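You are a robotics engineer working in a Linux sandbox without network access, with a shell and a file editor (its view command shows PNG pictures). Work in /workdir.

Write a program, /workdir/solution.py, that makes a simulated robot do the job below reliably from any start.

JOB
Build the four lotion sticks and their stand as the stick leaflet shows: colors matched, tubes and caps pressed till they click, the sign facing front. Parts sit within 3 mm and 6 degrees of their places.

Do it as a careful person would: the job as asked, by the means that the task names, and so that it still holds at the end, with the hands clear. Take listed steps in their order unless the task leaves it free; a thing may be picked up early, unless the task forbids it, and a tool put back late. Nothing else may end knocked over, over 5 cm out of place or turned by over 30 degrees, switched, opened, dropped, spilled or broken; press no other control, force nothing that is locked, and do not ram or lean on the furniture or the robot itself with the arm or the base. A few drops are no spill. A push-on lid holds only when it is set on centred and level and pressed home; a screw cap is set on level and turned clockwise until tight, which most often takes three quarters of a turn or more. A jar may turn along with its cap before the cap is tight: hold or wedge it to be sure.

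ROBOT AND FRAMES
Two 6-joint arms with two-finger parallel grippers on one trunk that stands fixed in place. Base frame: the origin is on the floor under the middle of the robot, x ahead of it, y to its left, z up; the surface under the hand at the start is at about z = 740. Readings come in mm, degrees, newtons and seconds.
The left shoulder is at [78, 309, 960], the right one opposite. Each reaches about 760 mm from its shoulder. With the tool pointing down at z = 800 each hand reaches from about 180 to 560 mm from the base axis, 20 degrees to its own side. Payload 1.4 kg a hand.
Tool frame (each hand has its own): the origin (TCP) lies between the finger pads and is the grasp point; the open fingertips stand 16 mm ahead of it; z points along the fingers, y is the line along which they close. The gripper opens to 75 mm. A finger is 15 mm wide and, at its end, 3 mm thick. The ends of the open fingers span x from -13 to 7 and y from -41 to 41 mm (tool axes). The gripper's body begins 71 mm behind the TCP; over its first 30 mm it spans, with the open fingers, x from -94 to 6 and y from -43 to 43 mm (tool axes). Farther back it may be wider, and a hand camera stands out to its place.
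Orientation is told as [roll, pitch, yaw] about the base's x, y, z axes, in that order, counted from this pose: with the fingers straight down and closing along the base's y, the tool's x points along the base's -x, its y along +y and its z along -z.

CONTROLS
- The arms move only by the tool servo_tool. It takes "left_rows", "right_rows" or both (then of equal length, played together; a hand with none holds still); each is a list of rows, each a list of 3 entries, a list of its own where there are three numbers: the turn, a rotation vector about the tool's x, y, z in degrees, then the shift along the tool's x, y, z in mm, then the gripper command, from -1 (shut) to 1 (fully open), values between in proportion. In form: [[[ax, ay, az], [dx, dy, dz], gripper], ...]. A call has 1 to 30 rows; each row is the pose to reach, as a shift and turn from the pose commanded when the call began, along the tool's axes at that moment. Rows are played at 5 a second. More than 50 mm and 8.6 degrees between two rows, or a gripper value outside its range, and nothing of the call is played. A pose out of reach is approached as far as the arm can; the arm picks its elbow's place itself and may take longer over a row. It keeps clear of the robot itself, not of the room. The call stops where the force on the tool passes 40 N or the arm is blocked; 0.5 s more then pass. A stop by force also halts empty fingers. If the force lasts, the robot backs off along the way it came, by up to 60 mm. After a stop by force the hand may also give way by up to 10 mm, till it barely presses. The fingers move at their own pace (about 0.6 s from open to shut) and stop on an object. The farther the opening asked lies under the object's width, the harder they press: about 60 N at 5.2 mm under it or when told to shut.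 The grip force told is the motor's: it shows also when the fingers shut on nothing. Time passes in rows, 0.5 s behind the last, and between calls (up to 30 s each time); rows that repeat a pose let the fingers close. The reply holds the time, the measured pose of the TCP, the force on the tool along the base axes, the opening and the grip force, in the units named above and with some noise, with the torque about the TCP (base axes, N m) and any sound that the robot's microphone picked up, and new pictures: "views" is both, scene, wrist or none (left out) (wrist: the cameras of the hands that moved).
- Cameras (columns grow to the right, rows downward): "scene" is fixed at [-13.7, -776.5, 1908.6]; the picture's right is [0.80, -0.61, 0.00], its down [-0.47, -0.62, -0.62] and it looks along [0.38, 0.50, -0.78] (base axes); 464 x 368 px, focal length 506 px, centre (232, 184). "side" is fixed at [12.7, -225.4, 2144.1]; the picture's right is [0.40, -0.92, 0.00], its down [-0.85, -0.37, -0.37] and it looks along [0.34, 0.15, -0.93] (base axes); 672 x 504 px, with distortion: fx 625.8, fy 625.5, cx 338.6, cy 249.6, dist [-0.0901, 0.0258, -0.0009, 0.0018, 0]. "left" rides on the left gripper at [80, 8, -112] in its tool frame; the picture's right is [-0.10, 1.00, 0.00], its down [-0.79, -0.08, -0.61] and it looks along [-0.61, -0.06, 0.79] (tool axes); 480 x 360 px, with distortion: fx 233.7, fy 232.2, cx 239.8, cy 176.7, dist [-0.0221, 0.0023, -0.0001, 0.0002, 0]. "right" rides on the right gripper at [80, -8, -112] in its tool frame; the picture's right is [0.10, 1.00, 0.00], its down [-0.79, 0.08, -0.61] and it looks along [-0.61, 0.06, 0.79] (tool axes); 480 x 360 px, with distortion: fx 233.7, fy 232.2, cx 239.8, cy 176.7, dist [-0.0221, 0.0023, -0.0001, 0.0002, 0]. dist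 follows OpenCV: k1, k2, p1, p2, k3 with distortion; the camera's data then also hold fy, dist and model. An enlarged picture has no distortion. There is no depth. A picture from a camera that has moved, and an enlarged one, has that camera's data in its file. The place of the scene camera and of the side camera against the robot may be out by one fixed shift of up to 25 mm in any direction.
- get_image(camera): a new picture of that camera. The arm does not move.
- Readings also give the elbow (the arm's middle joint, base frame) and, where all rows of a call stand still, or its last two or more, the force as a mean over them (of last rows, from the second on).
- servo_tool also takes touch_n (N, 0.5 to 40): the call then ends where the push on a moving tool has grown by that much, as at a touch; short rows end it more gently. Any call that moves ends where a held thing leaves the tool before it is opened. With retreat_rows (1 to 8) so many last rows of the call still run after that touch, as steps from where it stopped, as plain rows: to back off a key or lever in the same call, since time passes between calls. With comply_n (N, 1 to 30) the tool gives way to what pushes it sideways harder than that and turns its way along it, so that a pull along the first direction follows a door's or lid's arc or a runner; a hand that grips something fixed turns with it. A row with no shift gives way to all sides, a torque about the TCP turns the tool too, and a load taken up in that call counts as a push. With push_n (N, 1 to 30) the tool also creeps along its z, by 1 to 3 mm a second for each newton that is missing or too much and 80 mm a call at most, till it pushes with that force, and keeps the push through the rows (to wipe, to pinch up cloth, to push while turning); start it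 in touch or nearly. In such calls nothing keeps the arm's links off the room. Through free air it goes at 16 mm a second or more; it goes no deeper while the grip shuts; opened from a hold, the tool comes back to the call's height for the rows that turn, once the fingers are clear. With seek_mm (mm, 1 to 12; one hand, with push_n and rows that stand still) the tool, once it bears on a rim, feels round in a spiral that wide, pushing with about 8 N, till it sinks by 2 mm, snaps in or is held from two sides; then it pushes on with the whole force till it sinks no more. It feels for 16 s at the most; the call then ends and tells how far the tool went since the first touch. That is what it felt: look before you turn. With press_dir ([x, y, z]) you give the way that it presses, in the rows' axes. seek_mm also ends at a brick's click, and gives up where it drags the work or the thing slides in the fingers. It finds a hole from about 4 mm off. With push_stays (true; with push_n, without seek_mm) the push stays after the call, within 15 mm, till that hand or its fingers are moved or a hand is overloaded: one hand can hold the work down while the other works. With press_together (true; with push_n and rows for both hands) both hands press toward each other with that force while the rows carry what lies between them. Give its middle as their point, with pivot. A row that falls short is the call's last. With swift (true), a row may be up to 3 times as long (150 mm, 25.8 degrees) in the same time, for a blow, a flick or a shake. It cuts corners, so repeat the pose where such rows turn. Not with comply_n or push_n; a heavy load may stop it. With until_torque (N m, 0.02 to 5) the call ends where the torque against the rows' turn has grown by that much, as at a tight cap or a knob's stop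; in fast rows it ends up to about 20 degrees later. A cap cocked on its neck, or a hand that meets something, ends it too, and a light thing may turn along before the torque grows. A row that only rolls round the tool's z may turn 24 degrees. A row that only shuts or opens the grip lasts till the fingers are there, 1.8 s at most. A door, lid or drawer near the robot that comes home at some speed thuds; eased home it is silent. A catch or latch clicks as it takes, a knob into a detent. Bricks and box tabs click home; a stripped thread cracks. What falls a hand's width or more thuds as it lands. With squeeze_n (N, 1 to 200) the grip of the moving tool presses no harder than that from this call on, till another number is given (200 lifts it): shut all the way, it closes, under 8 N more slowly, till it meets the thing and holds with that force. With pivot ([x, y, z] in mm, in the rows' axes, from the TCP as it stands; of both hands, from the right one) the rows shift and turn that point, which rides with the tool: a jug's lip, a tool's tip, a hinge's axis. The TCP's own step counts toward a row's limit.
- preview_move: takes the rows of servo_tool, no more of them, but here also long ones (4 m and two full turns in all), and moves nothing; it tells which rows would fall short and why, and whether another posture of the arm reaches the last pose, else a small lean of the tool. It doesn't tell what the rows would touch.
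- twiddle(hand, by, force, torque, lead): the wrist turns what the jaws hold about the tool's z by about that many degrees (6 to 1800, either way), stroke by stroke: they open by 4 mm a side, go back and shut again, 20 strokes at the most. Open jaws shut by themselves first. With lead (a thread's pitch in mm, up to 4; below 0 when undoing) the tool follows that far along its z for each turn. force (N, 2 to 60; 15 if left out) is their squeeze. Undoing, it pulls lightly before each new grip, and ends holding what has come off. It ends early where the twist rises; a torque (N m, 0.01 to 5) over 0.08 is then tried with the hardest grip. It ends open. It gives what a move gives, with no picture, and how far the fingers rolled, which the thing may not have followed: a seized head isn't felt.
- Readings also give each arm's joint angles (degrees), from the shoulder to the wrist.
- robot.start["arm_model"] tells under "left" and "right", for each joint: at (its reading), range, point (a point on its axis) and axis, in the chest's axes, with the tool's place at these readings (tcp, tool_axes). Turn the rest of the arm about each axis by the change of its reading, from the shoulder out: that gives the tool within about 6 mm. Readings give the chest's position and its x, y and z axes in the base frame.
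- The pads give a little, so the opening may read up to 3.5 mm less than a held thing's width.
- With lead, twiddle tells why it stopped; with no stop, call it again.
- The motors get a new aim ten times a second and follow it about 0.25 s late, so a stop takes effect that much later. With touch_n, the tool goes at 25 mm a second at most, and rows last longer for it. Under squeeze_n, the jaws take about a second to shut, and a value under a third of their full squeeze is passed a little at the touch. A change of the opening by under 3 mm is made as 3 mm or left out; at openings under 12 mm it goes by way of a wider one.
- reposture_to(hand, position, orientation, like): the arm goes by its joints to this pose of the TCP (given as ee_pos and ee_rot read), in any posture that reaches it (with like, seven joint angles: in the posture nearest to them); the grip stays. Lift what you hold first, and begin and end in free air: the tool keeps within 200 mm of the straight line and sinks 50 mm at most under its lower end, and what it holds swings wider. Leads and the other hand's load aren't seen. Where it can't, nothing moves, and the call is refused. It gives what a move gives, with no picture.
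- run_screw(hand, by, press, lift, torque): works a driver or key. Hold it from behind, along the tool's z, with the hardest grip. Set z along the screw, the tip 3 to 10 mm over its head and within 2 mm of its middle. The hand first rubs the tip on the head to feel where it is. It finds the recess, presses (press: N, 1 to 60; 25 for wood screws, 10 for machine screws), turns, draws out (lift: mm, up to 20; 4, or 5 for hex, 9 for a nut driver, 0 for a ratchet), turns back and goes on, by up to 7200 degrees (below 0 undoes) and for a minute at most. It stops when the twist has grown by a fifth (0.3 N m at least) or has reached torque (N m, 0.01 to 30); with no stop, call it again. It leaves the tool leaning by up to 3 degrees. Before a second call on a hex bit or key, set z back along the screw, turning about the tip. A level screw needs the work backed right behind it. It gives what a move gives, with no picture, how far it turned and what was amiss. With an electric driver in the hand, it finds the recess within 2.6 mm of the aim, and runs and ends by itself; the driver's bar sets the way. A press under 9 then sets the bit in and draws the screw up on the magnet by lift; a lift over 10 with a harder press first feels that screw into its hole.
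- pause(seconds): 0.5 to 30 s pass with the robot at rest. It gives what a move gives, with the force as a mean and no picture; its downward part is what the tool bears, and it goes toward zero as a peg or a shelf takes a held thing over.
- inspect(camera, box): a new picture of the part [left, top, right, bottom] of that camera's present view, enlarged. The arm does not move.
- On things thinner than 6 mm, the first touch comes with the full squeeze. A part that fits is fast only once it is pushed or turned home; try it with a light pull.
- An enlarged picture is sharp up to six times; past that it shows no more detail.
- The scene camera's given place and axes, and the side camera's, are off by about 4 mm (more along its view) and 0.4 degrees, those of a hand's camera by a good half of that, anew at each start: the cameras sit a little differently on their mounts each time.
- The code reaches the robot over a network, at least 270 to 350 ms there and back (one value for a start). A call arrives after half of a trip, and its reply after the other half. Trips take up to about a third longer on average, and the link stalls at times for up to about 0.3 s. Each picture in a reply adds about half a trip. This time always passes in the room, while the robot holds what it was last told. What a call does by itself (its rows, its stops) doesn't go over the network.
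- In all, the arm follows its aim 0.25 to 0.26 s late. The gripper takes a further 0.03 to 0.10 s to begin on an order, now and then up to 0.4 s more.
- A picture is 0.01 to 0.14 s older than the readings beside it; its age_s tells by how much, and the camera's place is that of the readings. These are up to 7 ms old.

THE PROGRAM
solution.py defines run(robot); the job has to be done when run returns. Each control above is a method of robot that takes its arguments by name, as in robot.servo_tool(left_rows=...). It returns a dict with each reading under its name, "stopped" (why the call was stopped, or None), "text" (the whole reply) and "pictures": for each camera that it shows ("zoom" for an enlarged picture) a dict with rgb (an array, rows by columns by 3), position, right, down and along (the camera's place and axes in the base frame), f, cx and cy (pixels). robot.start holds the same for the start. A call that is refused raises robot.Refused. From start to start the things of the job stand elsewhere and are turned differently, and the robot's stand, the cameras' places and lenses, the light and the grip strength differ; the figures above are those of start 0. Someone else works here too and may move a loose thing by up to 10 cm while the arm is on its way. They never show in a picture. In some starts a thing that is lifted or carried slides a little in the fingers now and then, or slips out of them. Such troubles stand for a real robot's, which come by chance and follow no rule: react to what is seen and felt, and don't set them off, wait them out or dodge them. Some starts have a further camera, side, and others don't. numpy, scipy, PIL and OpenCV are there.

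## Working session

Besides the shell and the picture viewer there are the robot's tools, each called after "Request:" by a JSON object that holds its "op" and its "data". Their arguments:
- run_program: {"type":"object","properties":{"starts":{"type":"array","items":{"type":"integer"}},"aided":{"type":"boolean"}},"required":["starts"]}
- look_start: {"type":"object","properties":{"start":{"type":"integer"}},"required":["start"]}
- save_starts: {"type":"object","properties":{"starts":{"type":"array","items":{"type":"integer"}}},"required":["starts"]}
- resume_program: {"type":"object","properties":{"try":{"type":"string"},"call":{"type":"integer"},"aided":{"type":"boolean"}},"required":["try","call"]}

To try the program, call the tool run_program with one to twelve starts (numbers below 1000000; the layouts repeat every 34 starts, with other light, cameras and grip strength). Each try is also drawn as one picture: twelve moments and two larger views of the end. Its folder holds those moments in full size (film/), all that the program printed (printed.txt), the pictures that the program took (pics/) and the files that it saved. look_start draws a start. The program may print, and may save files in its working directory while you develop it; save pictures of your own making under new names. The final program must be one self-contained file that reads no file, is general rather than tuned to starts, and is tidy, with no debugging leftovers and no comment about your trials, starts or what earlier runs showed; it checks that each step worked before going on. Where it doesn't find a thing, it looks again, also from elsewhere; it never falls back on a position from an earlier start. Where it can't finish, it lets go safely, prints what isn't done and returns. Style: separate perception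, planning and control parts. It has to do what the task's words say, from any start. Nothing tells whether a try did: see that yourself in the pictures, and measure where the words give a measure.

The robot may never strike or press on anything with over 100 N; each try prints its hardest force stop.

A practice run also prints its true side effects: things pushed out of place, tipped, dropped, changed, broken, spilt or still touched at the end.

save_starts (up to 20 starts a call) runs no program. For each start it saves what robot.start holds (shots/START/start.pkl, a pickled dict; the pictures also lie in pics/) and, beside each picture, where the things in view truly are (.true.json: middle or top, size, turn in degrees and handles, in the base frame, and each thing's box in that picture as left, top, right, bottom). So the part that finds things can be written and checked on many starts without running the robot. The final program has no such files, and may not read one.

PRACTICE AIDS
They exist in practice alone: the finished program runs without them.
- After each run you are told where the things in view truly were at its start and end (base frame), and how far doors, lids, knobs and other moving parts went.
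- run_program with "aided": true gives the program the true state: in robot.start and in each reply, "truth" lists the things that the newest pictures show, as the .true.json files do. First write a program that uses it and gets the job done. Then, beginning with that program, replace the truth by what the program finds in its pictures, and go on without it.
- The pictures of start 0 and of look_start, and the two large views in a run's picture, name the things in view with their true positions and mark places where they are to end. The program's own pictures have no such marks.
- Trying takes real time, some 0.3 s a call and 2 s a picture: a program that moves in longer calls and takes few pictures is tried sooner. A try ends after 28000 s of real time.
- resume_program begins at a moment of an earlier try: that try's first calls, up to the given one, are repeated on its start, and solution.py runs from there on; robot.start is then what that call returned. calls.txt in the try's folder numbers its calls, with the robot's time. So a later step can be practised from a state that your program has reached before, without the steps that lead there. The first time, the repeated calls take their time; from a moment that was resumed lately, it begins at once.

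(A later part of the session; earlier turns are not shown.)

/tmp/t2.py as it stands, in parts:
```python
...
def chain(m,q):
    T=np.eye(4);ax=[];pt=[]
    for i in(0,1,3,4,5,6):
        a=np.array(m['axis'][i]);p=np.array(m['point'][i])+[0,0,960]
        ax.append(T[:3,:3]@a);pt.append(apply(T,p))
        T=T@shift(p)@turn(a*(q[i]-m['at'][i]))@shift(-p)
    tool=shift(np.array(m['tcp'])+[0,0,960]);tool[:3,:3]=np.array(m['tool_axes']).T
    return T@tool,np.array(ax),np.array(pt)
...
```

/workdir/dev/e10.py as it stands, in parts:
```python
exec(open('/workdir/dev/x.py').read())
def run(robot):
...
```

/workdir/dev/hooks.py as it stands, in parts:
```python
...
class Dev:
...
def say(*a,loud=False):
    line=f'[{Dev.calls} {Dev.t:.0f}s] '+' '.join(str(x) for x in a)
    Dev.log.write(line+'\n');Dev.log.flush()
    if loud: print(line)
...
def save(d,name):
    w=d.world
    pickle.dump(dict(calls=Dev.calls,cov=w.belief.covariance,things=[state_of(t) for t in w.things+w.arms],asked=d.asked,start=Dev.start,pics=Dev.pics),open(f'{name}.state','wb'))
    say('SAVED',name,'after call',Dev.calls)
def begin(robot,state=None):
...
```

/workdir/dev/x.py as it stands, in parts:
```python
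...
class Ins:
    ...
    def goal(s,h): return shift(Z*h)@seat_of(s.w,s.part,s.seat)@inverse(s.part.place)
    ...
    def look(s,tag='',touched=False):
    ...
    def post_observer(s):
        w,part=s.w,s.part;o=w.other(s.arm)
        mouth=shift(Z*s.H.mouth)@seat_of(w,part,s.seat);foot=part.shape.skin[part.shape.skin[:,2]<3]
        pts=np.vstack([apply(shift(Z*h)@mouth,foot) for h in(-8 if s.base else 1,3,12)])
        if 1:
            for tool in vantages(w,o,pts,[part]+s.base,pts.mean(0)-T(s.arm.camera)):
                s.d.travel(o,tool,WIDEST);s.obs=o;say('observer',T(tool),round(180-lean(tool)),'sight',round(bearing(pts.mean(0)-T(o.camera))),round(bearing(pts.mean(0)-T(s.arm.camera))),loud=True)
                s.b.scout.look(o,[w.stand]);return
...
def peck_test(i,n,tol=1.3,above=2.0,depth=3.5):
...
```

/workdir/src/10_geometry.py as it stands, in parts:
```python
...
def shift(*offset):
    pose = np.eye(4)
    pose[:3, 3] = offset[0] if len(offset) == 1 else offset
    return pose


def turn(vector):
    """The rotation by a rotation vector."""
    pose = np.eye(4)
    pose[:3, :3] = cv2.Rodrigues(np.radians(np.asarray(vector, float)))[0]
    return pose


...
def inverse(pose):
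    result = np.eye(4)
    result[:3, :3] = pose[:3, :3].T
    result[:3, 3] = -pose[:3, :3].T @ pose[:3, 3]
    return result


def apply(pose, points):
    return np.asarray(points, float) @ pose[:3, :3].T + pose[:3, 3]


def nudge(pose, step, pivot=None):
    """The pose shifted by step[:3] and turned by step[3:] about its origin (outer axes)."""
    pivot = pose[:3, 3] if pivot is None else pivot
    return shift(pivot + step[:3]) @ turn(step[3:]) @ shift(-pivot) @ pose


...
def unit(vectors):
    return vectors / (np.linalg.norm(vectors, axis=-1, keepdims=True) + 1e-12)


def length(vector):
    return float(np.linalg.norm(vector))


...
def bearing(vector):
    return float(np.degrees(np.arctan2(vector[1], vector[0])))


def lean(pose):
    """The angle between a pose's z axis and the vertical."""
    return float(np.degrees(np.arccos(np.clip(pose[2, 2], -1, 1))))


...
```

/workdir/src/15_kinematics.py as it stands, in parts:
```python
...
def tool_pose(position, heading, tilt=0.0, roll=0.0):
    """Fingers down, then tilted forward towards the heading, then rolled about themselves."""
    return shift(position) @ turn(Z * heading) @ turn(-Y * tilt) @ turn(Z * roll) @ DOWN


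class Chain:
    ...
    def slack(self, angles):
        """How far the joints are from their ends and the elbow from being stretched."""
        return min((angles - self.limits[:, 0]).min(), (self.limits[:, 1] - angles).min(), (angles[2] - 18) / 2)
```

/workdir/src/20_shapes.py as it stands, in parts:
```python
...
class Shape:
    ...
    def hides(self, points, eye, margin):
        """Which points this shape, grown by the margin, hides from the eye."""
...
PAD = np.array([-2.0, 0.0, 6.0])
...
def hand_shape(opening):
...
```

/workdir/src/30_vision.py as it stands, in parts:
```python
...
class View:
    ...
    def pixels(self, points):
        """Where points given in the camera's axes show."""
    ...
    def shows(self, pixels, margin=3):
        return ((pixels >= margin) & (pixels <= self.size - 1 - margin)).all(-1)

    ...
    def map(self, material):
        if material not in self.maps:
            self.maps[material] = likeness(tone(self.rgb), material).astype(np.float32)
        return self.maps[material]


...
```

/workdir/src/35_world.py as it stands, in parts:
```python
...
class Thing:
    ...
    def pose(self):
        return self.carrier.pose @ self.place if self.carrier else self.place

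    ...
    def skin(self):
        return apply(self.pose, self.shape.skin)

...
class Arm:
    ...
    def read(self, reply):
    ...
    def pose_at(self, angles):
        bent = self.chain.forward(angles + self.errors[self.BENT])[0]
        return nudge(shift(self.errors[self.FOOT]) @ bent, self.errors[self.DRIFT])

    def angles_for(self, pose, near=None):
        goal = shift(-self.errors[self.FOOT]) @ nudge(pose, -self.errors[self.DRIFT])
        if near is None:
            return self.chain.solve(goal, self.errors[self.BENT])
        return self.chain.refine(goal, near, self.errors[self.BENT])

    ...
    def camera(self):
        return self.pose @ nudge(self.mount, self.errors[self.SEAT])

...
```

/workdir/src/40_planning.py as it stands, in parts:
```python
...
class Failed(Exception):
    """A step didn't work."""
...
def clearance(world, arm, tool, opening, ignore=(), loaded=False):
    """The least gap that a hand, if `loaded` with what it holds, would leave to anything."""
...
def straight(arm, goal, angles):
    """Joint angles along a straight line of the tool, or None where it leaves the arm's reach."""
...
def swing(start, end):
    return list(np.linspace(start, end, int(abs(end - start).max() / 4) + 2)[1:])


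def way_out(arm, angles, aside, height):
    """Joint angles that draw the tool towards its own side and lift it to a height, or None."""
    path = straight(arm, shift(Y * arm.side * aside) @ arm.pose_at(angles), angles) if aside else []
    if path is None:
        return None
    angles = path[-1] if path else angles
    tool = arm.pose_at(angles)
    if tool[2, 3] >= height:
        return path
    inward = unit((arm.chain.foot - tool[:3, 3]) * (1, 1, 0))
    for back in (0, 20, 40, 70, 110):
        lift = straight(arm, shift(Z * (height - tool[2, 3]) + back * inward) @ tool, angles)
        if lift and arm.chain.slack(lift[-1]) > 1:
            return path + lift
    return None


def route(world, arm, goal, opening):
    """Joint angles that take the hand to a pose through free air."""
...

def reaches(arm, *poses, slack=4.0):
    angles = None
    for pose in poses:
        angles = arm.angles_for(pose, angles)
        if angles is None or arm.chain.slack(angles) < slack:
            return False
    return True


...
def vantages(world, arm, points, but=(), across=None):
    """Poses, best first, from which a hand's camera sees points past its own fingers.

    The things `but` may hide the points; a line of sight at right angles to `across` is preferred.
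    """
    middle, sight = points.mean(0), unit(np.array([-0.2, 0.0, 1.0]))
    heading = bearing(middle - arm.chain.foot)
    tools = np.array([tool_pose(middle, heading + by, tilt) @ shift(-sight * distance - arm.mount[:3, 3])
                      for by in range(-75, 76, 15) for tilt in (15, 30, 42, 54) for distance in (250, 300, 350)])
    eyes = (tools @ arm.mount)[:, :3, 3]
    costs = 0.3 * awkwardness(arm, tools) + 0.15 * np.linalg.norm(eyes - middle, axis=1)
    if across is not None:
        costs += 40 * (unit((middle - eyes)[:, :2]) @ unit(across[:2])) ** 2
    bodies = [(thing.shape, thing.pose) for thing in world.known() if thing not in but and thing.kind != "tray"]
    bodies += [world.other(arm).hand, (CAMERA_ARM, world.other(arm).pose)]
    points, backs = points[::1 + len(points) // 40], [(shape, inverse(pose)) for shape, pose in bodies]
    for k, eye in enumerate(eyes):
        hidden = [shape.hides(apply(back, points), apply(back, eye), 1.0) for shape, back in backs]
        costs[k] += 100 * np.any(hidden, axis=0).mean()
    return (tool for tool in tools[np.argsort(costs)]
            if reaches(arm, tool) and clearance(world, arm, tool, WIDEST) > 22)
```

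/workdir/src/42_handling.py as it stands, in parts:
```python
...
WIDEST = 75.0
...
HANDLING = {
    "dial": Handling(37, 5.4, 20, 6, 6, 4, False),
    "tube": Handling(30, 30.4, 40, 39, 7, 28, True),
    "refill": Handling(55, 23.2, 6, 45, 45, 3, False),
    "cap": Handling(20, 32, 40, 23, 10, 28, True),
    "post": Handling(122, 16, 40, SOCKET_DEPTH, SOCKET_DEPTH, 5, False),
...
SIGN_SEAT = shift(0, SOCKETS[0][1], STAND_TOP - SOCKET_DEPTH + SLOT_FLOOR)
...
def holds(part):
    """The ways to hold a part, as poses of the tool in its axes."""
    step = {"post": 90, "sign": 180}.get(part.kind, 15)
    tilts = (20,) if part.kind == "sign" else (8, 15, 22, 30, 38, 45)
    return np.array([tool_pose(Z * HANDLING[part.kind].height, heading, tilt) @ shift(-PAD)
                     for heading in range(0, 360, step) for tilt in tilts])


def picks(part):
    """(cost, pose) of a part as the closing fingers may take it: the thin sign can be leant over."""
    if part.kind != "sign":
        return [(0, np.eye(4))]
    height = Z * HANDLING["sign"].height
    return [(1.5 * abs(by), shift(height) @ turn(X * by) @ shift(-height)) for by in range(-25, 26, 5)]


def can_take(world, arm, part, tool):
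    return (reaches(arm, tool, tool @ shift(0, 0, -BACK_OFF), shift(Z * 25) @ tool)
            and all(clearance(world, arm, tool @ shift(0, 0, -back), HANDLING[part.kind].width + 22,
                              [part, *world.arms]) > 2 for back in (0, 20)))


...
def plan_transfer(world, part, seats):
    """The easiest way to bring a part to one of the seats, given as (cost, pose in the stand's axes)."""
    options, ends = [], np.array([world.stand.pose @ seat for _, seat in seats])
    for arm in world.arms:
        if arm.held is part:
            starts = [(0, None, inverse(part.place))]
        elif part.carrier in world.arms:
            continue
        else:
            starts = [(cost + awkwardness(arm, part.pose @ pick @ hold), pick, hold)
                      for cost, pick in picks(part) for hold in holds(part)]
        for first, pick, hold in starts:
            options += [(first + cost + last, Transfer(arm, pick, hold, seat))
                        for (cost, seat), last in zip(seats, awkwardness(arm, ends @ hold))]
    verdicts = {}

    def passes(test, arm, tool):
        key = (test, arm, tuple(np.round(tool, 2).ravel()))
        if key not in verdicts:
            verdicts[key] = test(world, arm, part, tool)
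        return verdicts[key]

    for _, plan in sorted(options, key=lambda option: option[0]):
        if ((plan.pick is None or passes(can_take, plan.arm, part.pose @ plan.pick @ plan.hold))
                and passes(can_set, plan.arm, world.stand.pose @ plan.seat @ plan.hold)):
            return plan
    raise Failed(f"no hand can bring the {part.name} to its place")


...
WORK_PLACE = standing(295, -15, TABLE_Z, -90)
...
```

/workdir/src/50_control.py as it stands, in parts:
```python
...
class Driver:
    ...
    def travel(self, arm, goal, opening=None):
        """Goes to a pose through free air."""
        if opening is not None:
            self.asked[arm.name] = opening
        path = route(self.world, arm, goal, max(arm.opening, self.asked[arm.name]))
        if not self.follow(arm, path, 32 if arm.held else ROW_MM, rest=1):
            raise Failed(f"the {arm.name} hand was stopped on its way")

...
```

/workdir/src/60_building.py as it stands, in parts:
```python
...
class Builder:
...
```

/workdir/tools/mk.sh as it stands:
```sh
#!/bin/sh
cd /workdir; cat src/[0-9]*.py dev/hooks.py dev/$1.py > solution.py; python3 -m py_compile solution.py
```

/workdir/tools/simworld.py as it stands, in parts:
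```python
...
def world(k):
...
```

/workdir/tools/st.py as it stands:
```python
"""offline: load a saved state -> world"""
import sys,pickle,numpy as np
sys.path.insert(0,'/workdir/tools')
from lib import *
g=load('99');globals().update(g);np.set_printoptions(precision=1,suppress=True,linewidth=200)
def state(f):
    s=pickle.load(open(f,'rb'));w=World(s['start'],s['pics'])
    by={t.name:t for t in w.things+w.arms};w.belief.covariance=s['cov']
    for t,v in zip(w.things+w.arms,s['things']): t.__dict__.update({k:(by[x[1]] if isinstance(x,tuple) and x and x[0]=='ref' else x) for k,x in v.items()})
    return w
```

```bash
cd /workdir && python3 - <<'E'
p='src/42_handling.py';s=open(p).read()
a=s.index('    step = {"post": 90');b=s.index('def picks')
s=s[:a]+'''    step = {"post": 90, "sign": 180}.get(part.kind, 15)
    ways = ((0, 20), (35, 17), (60, 20)) if part.kind == "sign" else [(0, tilt) for tilt in (8, 15, 22, 30, 38, 45)]
    return np.array([turn(Z * heading) @ tool_pose((ahead, 0, HANDLING[part.kind].height), 0, tilt) @ shift(-PAD)
                     for heading in range(0, 360, step) for ahead, tilt in ways])


'''+s[b:]
s=s.replace("for by in range(-25, 26, 5)]","for by in range(-33, 34, 3)]")
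open(p,'w').write(s)
E
cat > /tmp/a.py <<'E'
exec(open('/workdir/tools/simworld.py').read().split("if __name__")[0])
for k in range(20):
    w=world(k);w.stand.place=WORK_PLACE;p=w.parts['sign'][0]
    try: pl=plan_transfer(w,p,[(0,SIGN_SEAT)]);print(k,round(lean(pl.pick)),round(180-lean(pl.hold)),round(apply(pl.hold,PAD)[0]),end=' | ')
    except Failed: print(k,'none',end=' | ')
E
python3 /tmp/a.py; tools/mk.sh e11
```

```text
0 24 17 -35 | 1 18 20 -60 | 2 6 17 -35 | 3 15 17 -35 | 4 15 17 -35 | 5 6 17 -35 | 6 18 17 -35 | 7 12 17 -35 | 8 21 20 -60 | 9 15 17 -35 | 10 12 17 -35 | 11 21 17 -35 | 12 9 17 -35 | 13 18 17 -35 | 14 12 20 -60 | 15 9 17 -35 | 16 18 17 -35 | 17 12 20 -60 | 18 3 17 -35 | 19 none | 
```

```bash
cd /workdir && python3 - <<'E'
p='src/42_handling.py';s=open(p).read()
a=s.index('def picks');b=s.index('def can_take')
s=s[:a]+'''def picks(part, hold):
    """(cost, pose) of a part as the fingers may take it: the thin sign squares up once it is lifted."""
    if part.kind != "sign":
        return [(0, np.eye(4))]
    return [(1.5 * abs(over) + 3 * abs(yaw), nudge(np.eye(4), np.r_[0, 0, 0, over, 0, yaw], apply(hold, PAD)))
            for over in range(-33, 34, 3) for yaw in range(-15, 16, 5)]


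'''+s[b:]
s=s.replace("for cost, pick in picks(part) for hold in holds(part)]","for hold in holds(part) for cost, pick in picks(part, hold)]")
open(p,'w').write(s)
E
time python3 /tmp/a.py; tools/mk.sh e11
```

```text
0 24 17 -35 | 1 18 20 -60 | 2 6 17 -35 | 3 15 17 -35 | 4 15 17 -35 | 5 6 17 -35 | 6 18 17 -35 | 7 12 17 -35 | 8 21 20 -60 | 9 15 17 -35 | 10 12 17 -35 | 11 21 17 -35 | 12 9 17 -35 | 13 18 17 -35 | 14 12 20 -60 | 15 9 17 -35 | 16 18 17 -35 | 17 12 20 -60 | 18 3 17 -35 | 19 9 20 -60 | 
real	0m13.109s
user	0m13.232s
sys	0m0.056s
```

Request:
{"op": "resume_program", "data": {"try": "018_start6", "call": 768}}

```text
start 6: the program ran to its end; ended at 1277 s after 16 calls; force stops 0; side effects: stick sign is still touched; picture: runs/021_start6/film.png
truly, at the start (base frame, mm): counter stand middle [488.0, -65.0, 755.0], turned -85.0 degrees; purple twist dial middle [490.0, 216.0, 772.0], turned -85.0 degrees; purple balm refill middle [564.0, -514.0, 774.0], turned -82.0 degrees; green twist dial middle [478.0, 348.0, 772.0], turned -85.0 degrees; green balm refill middle [547.0, -383.0, 774.0], turned -82.0 degrees; orange twist dial middle [496.0, 151.0, 772.0], turned -85.0 degrees; orange balm refill middle [555.0, -449.0, 774.0], turned -82.0 degrees; blue twist dial middle [484.0, 282.0, 772.0], turned -85.0 degrees; blue balm refill middle [538.0, -318.0, 774.0], turned -82.0 degrees; slotted post middle [652.0, 315.0, 820.0], turned -85.0 degrees; slotted post middle [661.0, 215.0, 820.0], turned -85.0 degrees; wooden sign middle [645.0, -403.0, 775.0], turned -82.0 degrees; purple tube middle [559.0, 289.0, 771.0], turned -85.0 degrees; purple cap middle [463.0, -328.0, 760.0], turned -82.0 degrees; green tube middle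 [571.0, 158.0, 771.0], turned -85.0 degrees; green cap middle [481.0, -459.0, 760.0], turned -82.0 degrees
truly, at the end (base frame, mm): counter stand middle [306.0, 1.0, 755.0], turned -92.0 degrees; purple twist dial middle [298.0, 89.0, 790.0], turned -162.0 degrees; green twist dial middle [295.0, 30.0, 790.0], turned -129.0 degrees; blue twist dial middle [292.0, -85.0, 790.0], turned -147.0 degrees; slotted post middle [338.0, -100.0, 826.0], turned 88.0 degrees; slotted post middle [344.0, 100.0, 826.0], turned -90.0 degrees; wooden sign middle [336.0, 3.0, 952.0], turned -92.0 degrees; purple tube middle [298.0, 89.0, 807.0], turned -90.0 degrees; purple cap middle [298.0, 89.0, 838.0], turned -25.0 degrees; green tube middle [295.0, 30.0, 807.0], turned -91.0 degrees; green cap middle [295.0, 30.0, 838.0], turned -9.0 degrees; orange tube middle [294.0, -27.0, 807.0], turned -88.0 degrees; orange cap middle [294.0, -27.0, 839.0], turned -20.0 degrees; blue tube middle [292.0, -85.0, 807.0], turned -91.0 degrees; blue cap middle [292.0, -85.0, 839.0], turned 2.0 degrees; stick tube tray middle [572.0, 257.0, 751.0], turned -85.0 degrees
[768 0s] ===== sign right tilt 17 headings 97 88
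[783 1271s] held [45.5  0.1 47.8] [ 0.1  1.3 -0.2] 3.4
[784 1277s] all last):
  File "solution.py", line 1657, in run
    i=Ins(b,part,plan.seat);d.park(w.other(i.arm));d.travel(i.arm,i.goal(70));save(d,'sign_high');i.post_observer();i.look('high');i.look('high');save(d,'sign_hover')
                                                                                                  ~~~~~~~~~~~~~~~^^
  File "<string>", line 35, in post_observer
  File "solution.py", line 1331, in travel
    path = route(self.world, arm, goal, max(arm.opening, self.asked[arm.name]))
  File "solution.py", line 1056, in route
    raise Failed(f"no free way for the {arm.name} hand to {np.round(goal[:3, 3])}")
<run_path>.Failed: no free way for the left hand to [ 244.  -31. 1009.]
```

```bash
cd /workdir && cat > /tmp/a.py <<'E'
exec(open('/workdir/tools/st.py').read())
w=state('runs/021_start6/sign_high.state');o=w.arms[0];a=w.arms[1];part=a.held
mouth=shift(Z*50)@w.stand.pose@SIGN_SEAT;foot=part.shape.skin[part.shape.skin[:,2]<3];foot=foot[abs(foot[:,0])>80]
pts=np.vstack([apply(shift(Z*h)@mouth,foot) for h in(-8,3,12)])
print(a.pose[:3,3],a.camera[:3,3])
for across in(pts.mean(0)-a.camera[:3,3],None):
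  t0=time.time()
  for k,t in zip(range(7),vantages(w,o,pts,[part]+w.parts['post'],across)):
    try: r=len(route(w,o,t,75))
    except Failed: r=None
    cam=t@o.mount;eye=cam[:3,3];px=o.lens.pixels(apply(inverse(cam),[apply(p.pose,(0,0,150)) for p in w.parts['post']]))
    print(t[:3,3],round(180-lean(t)),'sight',round(bearing(pts.mean(0)-eye)),round(length(pts.mean(0)-eye)),round(clearance(w,o,t,75)),r,round(time.time()-t0,1),px.ravel())
E
python3 /tmp/a.py
```

```text
[328.2  25.8 981.9] [ 334.5  -80.3 1070.9]
[ 245.6  -31.2 1009.3] 54 sight 12 250 24 None 0.5 [338.   58.7 132.5  56.8]
[ 196.6   -5.3 1030.2] 54 sight -3 300 30 None 0.8 [332.7  48.1 158.7  68.2]
[ 201.4   29.7 1030.2] 54 sight -18 300 30 None 1.1 [337.2  35.4 169.   76.6]
[ 190.4   33.4 1085.5] 42 sight -18 350 30 None 1.4 [321.7  35.3 179.   77.9]
[ 215.1   62.3 1030.2] 54 sight -33 300 26 35 1.6 [334.8  21.9 182.   82.8]
[ 151.3   -2.6 1051.1] 54 sight -3 350 30 None 1.9 [319.8  49.9 170.7  67.2]
[ 158.3   44.  1051.1] 54 sight -18 350 30 None 2.2 [322.4  39.5 178.8  74.6]
[ 245.6  -31.2 1009.3] 54 sight 12 250 24 None 0.6 [338.   58.7 132.5  56.8]
[ 215.1   62.3 1030.2] 54 sight -33 300 26 35 0.8 [334.8  21.9 182.   82.8]
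[ 201.4   29.7 1030.2] 54 sight -18 300 30 None 1.1 [337.2  35.4 169.   76.6]
[ 205.4   68.7 1085.5] 42 sight -33 350 30 31 1.2 [317.8  20.  190.   86.4]
[ 196.6   -5.3 1030.2] 54 sight -3 300 30 None 1.5 [332.7  48.1 158.7  68.2]
[ 206.5  124.2 1051.1] 54 sight -48 350 30 25 1.6 [308.3  18.6 202.1  83.9]
[ 190.4   33.4 1085.5] 42 sight -18 350 30 None 1.9 [321.7  35.3 179.   77.9]
```

```bash
cd /workdir && python3 - <<'E'
p='src/40_planning.py';s=open(p).read()
s=s.replace("unit(np.array([-0.2, 0.0, 1.0]))","unit(np.array([-0.27, 0.0, 1.0]))").replace("for tilt in (15, 30, 42, 54)","for tilt in (10, 25, 38, 50)")
s=s.replace("""        hidden = [shape.hides(apply(back, points), apply(back, eye), 1.0) for shape, back in backs]
""","""        hidden = [shape.hides(apply(back, points), apply(back, eye), 1.0)
                  for shape, back in backs + [(hand_shape(round(WIDEST)), inverse(tools[k]))]]
        hidden += [~arm.lens.shows(arm.lens.pixels(apply(inverse(tools[k] @ arm.mount), points)), 20)]
""")
open(p,'w').write(s)
p='dev/x.py';s=open(p).read()
s=s.replace("""                s.d.travel(o,tool,WIDEST);s.obs=o;""","""                try: route(w,o,tool,WIDEST)
                except Failed: continue
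                s.d.travel(o,tool,WIDEST);s.obs=o;""")
s=s.replace("""foot=part.shape.skin[part.shape.skin[:,2]<3]
        pts=""","""foot=part.shape.skin[part.shape.skin[:,2]<3]
        if part.kind=='sign': foot=foot[abs(foot[:,0])>80]
        pts=""")
open(p,'w').write(s)
E
python3 /tmp/a.py | head -7; grep SAVED runs/021_start6/dev.txt
cat > dev/e11.py <<'E'
exec(open('/workdir/dev/x.py').read())
def run(robot):
    d=begin(robot,'/workdir/runs/021_start6/sign_high.state');w=d.world;b=Builder(d);Dev.loud=True
    try:
        part=w.parts['sign'][0]
        i=Ins(b,part,SIGN_SEAT);i.post_observer();i.look('high');i.look('high');save(d,'sign_hover')
        Dev.loud=False;peck_test(i,1,1.3,3);Dev.keep=False;peck_test(i,7,1.3,3)
    except Exception as e:
        say(traceback.format_exc()[-700:],loud=True)
E
tools/mk.sh e11
```

```text
[328.2  25.8 981.9] [ 334.5  -80.3 1070.9]
[ 196.6   -5.3 1021.6] 50 sight -3 300 30 None 0.5 [331.6  67.2 162.5  86. ]
[ 201.3   29.7 1021.6] 50 sight -18 300 30 None 0.8 [335.7  55.3 172.3  94.1]
[ 183.4   -4.5 1077.2] 38 sight -3 350 30 None 1.1 [318.8  68.9 174.3  84.9]
[ 188.8   33.9 1077.2] 38 sight -18 350 27 None 1.3 [320.7  55.1 182.1  95.3]
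[ 151.3   -2.6 1042.6] 50 sight -3 350 30 None 1.7 [319.   68.9 174.2  85. ]
[ 158.3   44.  1042.6] 50 sight -18 350 30 None 1.9 [321.4  59.1 181.9  92.1]
[784 1277s] SAVED sign_high after call 784
```

```bash
cd /workdir && python3 - <<'E'
p='src/40_planning.py';s=open(p).read()
a=s.index('def way_out');b=s.index('def reaches')
s=s[:a]+'''def raised(arm, angles, height):
    """Joint angles that lift the tool to a height, drawing it in where the arm can't reach otherwise."""
    tool = arm.pose_at(angles)
    if tool[2, 3] >= height:
        return []
    inward = unit((arm.chain.foot - tool[:3, 3]) * (1, 1, 0))
    for back in (0, 20, 40, 70, 110):
        path = straight(arm, shift(Z * (height - tool[2, 3]) + back * inward) @ tool, angles)
        if path and arm.chain.slack(path[-1]) > 1:
            return path
    return None


def route(world, arm, goal, opening):
    """Joint angles that take the hand to a pose through free air: up, across as low as may be, and down."""
    end = arm.angles_for(goal)
    if end is None:
        raise Failed(f"the {arm.name} hand can't reach {np.round(goal[:3, 3])}")
    ends = [(tool[:3, 3], clearance(world, arm, tool, opening, loaded=True)) for tool in (arm.pose, goal)]

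    def free(angles):
        tool = arm.pose_at(angles)
        wanted = min([18] + [gap - 2 + 0.15 * length((tool[:3, 3] - place)[:2]) for place, gap in ends])
        return lean(tool) > 80 and clearance(world, arm, tool, opening, loaded=True) > wanted

    ramps = []
    for height in (0, 850, 880, 920, 960, 1000, 1040, 1080):
        up, down = raised(arm, arm.angles, height), raised(arm, end, height)
        if up is not None and down is not None and (up or down or not height) and all(map(free, up + down)):
            ramps.append(([arm.angles] + up, down[::-1] + [end]))
    detours = np.random.default_rng(0).normal(size=(40, 6)) * np.linspace(0, 1, 40)[:, None] * (15, 20, 20, 20, 10, 10)
    for detour, (up, down) in itertools.product(detours, ramps):
        middle = np.clip((up[-1] + down[0]) / 2 + detour, *(arm.chain.limits + (1, -1)).T)
        across = swing(up[-1], middle) + swing(middle, down[0])
        if all(map(free, across[2::4] + across)):
            return up[1:] + across + down[1:]
    raise Failed(f"no free way for the {arm.name} hand to {np.round(goal[:3, 3])}")


'''+s[b:]
open(p,'w').write(s)
E
python3 /tmp/a.py | head -7;tools/mk.sh e11
```

```text
[328.2  25.8 981.9] [ 334.5  -80.3 1070.9]
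[ 196.6   -5.3 1021.6] 50 sight -3 300 30 None 0.7 [331.6  67.2 162.5  86. ]
[ 201.3   29.7 1021.6] 50 sight -18 300 30 None 1.1 [335.7  55.3 172.3  94.1]
[ 183.4   -4.5 1077.2] 38 sight -3 350 30 None 1.6 [318.8  68.9 174.3  84.9]
[ 188.8   33.9 1077.2] 38 sight -18 350 27 27 2.0 [320.7  55.1 182.1  95.3]
[ 151.3   -2.6 1042.6] 50 sight -3 350 30 None 2.5 [319.   68.9 174.2  85. ]
[ 158.3   44.  1042.6] 50 sight -18 350 30 27 2.9 [321.4  59.1 181.9  92.1]
```

```bash
cd /workdir && cat >> /tmp/a.py <<'E'
t=next(vantages(w,o,pts,[part]+w.parts['post'],pts.mean(0)-a.camera[:3,3]));e=o.angles_for(t);print(o.angles,e)
for q in swing(o.angles,e)[::2]: p=o.pose_at(q);print(p[:3,3],round(180-lean(p)),round(clearance(w,o,p,75)),end='|')
E
python3 /tmp/a.py | tail -2
```

```text
[-13.6  -4.1 102.6  73.2  86.1 -17.1] [ 83.6   2.8  97.9  65.1 137.5  72.2]
[ 295.9  340.1 1000.7] 5 30|[ 303.4  315.5 1000.3] 7 30|[ 309.   289.4 1000.2] 10 30|[ 312.4  261.9 1000.1] 14 23|[ 313.3  233.1 1000.3] 18 16|[ 311.4  203.3 1000.8] 22 6|[ 306.4  172.7 1001.6] 26 -6|[ 298.1  141.5 1003. ] 30 -21|[ 286.   110.3 1005. ] 34 -23|[ 270.    79.4 1007.7] 38 -19|[ 249.9   49.4 1011.3] 42 3|[ 225.4   20.9 1015.9] 46 17|[ 196.6   -5.3 1021.6] 50 30|
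```

```bash
cd /workdir && sed -i 's/normal(size=(40, 6)) \* np.linspace(0, 1, 40)\[:, None\] \* (15, 20, 20, 20, 10, 10)/normal(size=(100, 6)) * np.linspace(0, 1, 100)[:, None] * (20, 30, 35, 25, 15, 15)/' src/40_planning.py; python3 /tmp/a.py | head -7;tools/mk.sh e11
```

```text
[328.2  25.8 981.9] [ 334.5  -80.3 1070.9]
[ 196.6   -5.3 1021.6] 50 sight -3 300 30 None 1.3 [331.6  67.2 162.5  86. ]
[ 201.3   29.7 1021.6] 50 sight -18 300 30 34 2.3 [335.7  55.3 172.3  94.1]
[ 183.4   -4.5 1077.2] 38 sight -3 350 30 33 3.2 [318.8  68.9 174.3  84.9]
[ 188.8   33.9 1077.2] 38 sight -18 350 27 26 3.9 [320.7  55.1 182.1  95.3]
[ 151.3   -2.6 1042.6] 50 sight -3 350 30 36 4.9 [319.   68.9 174.2  85. ]
[ 158.3   44.  1042.6] 50 sight -18 350 30 29 5.4 [321.4  59.1 181.9  92.1]
```

Request:
{"op": "resume_program", "data": {"try": "021_start6", "call": 784}}

```text
start 6: the program ran to its end; ended at 1503 s after 105 calls; force stops 0; side effects: stick sign is still touched; picture: runs/022_start6/film.png
truly, at the start (base frame, mm): counter stand middle [488.0, -65.0, 755.0], turned -85.0 degrees; purple twist dial middle [490.0, 216.0, 772.0], turned -85.0 degrees; purple balm refill middle [564.0, -514.0, 774.0], turned -82.0 degrees; green twist dial middle [478.0, 348.0, 772.0], turned -85.0 degrees; green balm refill middle [547.0, -383.0, 774.0], turned -82.0 degrees; orange twist dial middle [496.0, 151.0, 772.0], turned -85.0 degrees; orange balm refill middle [555.0, -449.0, 774.0], turned -82.0 degrees; blue twist dial middle [484.0, 282.0, 772.0], turned -85.0 degrees; blue balm refill middle [538.0, -318.0, 774.0], turned -82.0 degrees; slotted post middle [652.0, 315.0, 820.0], turned -85.0 degrees; slotted post middle [661.0, 215.0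, 820.0], turned -85.0 degrees; wooden sign middle [645.0, -403.0, 775.0], turned -82.0 degrees; purple tube middle [559.0, 289.0, 771.0], turned -85.0 degrees; purple cap middle [463.0, -328.0, 760.0], turned -82.0 degrees; green tube middle [571.0, 158.0, 771.0], turned -85.0 degrees; green cap middle [481.0, -459.0, 760.0], turned -82.0 degrees
truly, at the end (base frame, mm): counter stand middle [306.0, 1.0, 755.0], turned -92.0 degrees; purple twist dial middle [298.0, 89.0, 790.0], turned -162.0 degrees; green twist dial middle [295.0, 30.0, 790.0], turned -129.0 degrees; blue twist dial middle [292.0, -85.0, 790.0], turned -147.0 degrees; slotted post middle [338.0, -100.0, 826.0], turned 88.0 degrees; slotted post middle [344.0, 100.0, 826.0], turned -90.0 degrees; wooden sign middle [344.0, -1.0, 941.0], turned -91.0 degrees; purple tube middle [298.0, 89.0, 807.0], turned -90.0 degrees; purple cap middle [298.0, 89.0, 838.0], turned -25.0 degrees; green tube middle [295.0, 30.0, 807.0], turned -91.0 degrees; green cap middle [295.0, 30.0, 838.0], turned -9.0 degrees; orange tube middle [294.0, -27.0, 807.0], turned -88.0 degrees; orange cap middle [294.0, -27.0, 839.0], turned -20.0 degrees; blue tube middle [292.0, -85.0, 807.0], turned -91.0 degrees; blue cap middle [292.0, -85.0, 839.0], turned 2.0 degrees; stick tube tray middle [572.0, 257.0, 751.0], turned -85.0 degrees
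[785 1285s] observer [ 199.7   30.  1021.6] 50 sight -18 93
[788 1285s] high sign [False, False] [-3.8  0.5 67.8] [0.3 0.1 0.5] grasp [44.8  0.1 48.4] F [-0.7 -3.1  3.2] lean 0.3 lean 0.8
[790 1285s] high sign [False, False] [-4.   1.  67.3] [0.3 0.1 0.4] grasp [44.7  0.2 48.9] F [-0.7 -3.1  3.2] lean 0.2 lean 0.7
0.1,-0.9/-0.5 h1.8 -> -0.5,-0.9 h-3.2 F2 t-1.1,-0.7 L0.1 L0.5
-3.0,-2.4/-0.1 -0.3,-1.1/-0.3 h3.1 -> 0.7,-0.1 h-3.9 F0 t-0.2,-0.3 L0.1 L0.3
-2.1,-1.0/0.1 -0.8,0.9/-0.3 h4.7 -> -0.5,0.9 h-3.6 F0 t-0.2,-0.3 L0.2 L0.3
-2.4,-1.0/0.1 0.8,-0.6/0.0 h5.1 -> 1.1,-1.7 h-4.7 F2 t-0.9,-0.0 L0.2 L0.3
-2.2,-1.0/-0.2 -0.9,0.4/-0.1 h3.7 -> 0.0,0.6 h-3.7 F2 t-0.0,-0.2 L0.2 L0.4
-1.5,-1.0/-0.0 0.3,0.2/-0.1 h4.8 -> 0.3,0.0 h-3.5 F0 t-0.0,-0.1 L0.2 L0.3
-1.6,-0.2/0.0 -1.5,-2.1/-0.1 0.5,1.3/-0.1 0.5,-0.0/-0.1 h3.7 -> 1.0,0.1 h-4.9 F1 t-0.2,-0.0 L0.2 L0.3
-1.4,-1.1/-0.1 -0.7,-0.5/-0.3 h2.0 -> -0.6,-0.4 h-3.8 F1 t0.2,-0.2 L0.3 L0.3
```

```bash
cd /workdir; grep -E "fit" runs/022_start6/dev.txt | cut -c1-150 | sed -n '1,22p'
```

```text
[786 1285s]   fit1 Sta:0.80 gRef:0.01 gCap:0.70 oCap:0.84 (8) seen 0.04 [-0.3 -1.4 -0.4  0.2  0.1 -0.2] [ 0.2  0.5  0.1 -0.1  0.  -0. ]
[786 1285s]   fit2 Sta:0.81 gCap:0.69 oCap:0.83 bTub:0.54 (5) seen 0.04 [-0.9 -1.2  0.1  0.3  0.1 -0.3] [ 0.2  0.4  0.2 -0.1  0.  -0. ]
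[787 1285s]   fit3 Sig:0.32 Sta:0.83 oRef:0.02 oCap:0.85 (8) seen 0.90 [ 0.1 -1.  -0.5  0.  -0.   0.2] [ 2.9  3.2  0.5 -1.5 -0.   0.3]
[787 1285s]   fit4 Sig:0.32 Sta:0.83 oCap:0.85 gCap:0.73 (5) seen 0.90 [-0.  -1.  -0.4  0.  -0.   0.1] [ 2.8  3.2  0.6 -1.5 -0.   0.3]
[787 1285s]   fit5 Sig:0.21 Sta:0.83 oRef:0.02 oCap:0.85 (8) seen 0.87 [ 0.  -0.8 -0.6  0.  -0.   0.2] [ 2.8  4.   6.4 -1.  -0.1  0.3]
[787 1285s]   fit6 Sig:0.20 Sta:0.83 oCap:0.85 gCap:0.73 (5) seen 0.87 [ 0.1 -0.8 -0.6  0.  -0.   0.2] [ 2.8  4.   6.4 -1.  -0.1  0.3]
[787 1285s]   fit7 fPos:0.65 Sta:0.84 gRef:0.01 gCap:0.74 (8) seen 0.66 [-0.8 -0.4  0.2  0.1 -0.1  0. ] [ 0.5  0.4 -0.6  0.1 -0.   2.7]
[787 1285s]   fit8 fPos:0.65 Sta:0.84 gCap:0.74 oCap:0.86 (4) seen 0.66 [-0.4 -0.3  0.1  0.1 -0.1  0. ] [ 0.8  0.5 -0.7  0.1 -0.   2.7]
[787 1285s]   fit9 sPos:0.84 Sta:0.84 bRef:0.02 bCap:0.31 (8) seen 0.73 [-0.3  0.3 -0.1  0.1 -0.1 -0.1] [-0.3 -0.3 -0.6 -0.5  0.8 -0.5]
[787 1285s]   fit10 sPos:0.84 Sta:0.84 bTub:0.58 oCap:0.85 (4) seen 0.73 [-0.3  0.3 -0.1  0.1 -0.1 -0.2] [-0.3 -0.3 -0.6 -0.5  0.8 -0.5]
[788 1285s]   fit11 Sig:0.90 Sta:0.69 gCap:0.65 gRef:0.07 (8) seen 0.36 [ 0.7  0.6 -0.3 -0.3 -0.  -0. ] [ 0.7  0.7 -1.1  0.4 -0.1 -0.1]
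[788 1285s]   fit12 Sig:0.90 Sta:0.70 gCap:0.66 pCap:0.72 (6) seen 0.36 [ 0.7  0.6 -0.3 -0.3  0.  -0. ] [ 0.7  0.7 -1.1  0.4 -0.1 -0.1]
[788 1285s]   fit13 sPos:0.00 Sta:0.70 gCap:0.65 gRef:0.07 (8) seen 0.00 [ 0.1  0.3 -0.  -0.1  0.   0. ] [-0. -0. -0.  0. -0. -0.]
[788 1285s]   fit14 sPos:0.00 Sta:0.70 gCap:0.65 gTub:0.57 (5) seen 0.00 [ 0.1  0.3 -0.  -0.1  0.   0. ] [-0. -0. -0.  0. -0. -0.]
[789 1285s]   fit15 Sig:0.25 Sta:0.83 oRef:0.02 oCap:0.85 (8) seen 0.85 [-0.  -0.3 -0.2  0.   0.   0.1] [ 1.   2.7 11.8 -1.4  0.4  0.4]
[789 1285s]   fit16 Sig:0.26 Sta:0.84 oCap:0.85 gCap:0.74 (4) seen 0.85 [-0.1 -0.3 -0.2  0.   0.   0.1] [ 0.9  2.7 11.8 -1.4  0.4  0.4]
[789 1285s]   fit17 Sig:0.15 Sta:0.83 oRef:0.02 oCap:0.85 (8) seen 0.79 [-0.1 -0.1 -0.  -0.   0.   0.1] [ -1.1 -37.1  10.6 -18.3   0.7   0.3]
[789 1285s]   fit18 Sig:0.14 Sta:0.83 oCap:0.85 gCap:0.74 (4) seen 0.79 [-0.1 -0.2 -0.   0.   0.   0.1] [ -1.3 -36.9  10.5 -17.9   0.7   0.2]
[789 1285s]   fit19 fPos:0.66 Sta:0.84 gRef:0.01 gCap:0.75 (8) seen 0.73 [-0.2 -0.1 -0.   0.  -0.   0. ] [ 0.3  0.2 -0.2  0.1 -0.   0.6]
[789 1285s]   fit20 fPos:0.66 Sta:0.84 gCap:0.74 oCap:0.85 (4) seen 0.73 [-0.  -0.1 -0.   0.   0.   0.1] [ 0.3  0.2 -0.2  0.1 -0.1  0.6]
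[789 1285s]   fit21 sPos:0.85 Sta:0.84 bRef:0.02 bTub:0.61 (8) seen 0.73 [-0.1  0.1  0.   0.  -0.  -0. ] [ 0.1 -0.2 -0.  -0.1  0.2 -0.3]
[789 1285s]   fit22 sPos:0.85 Sta:0.84 bTub:0.61 oCap:0.85 (4) seen 0.73 [-0.1  0.1  0.   0.  -0.  -0. ] [ 0.1 -0.2 -0.1 -0.1  0.2 -0.3]
```

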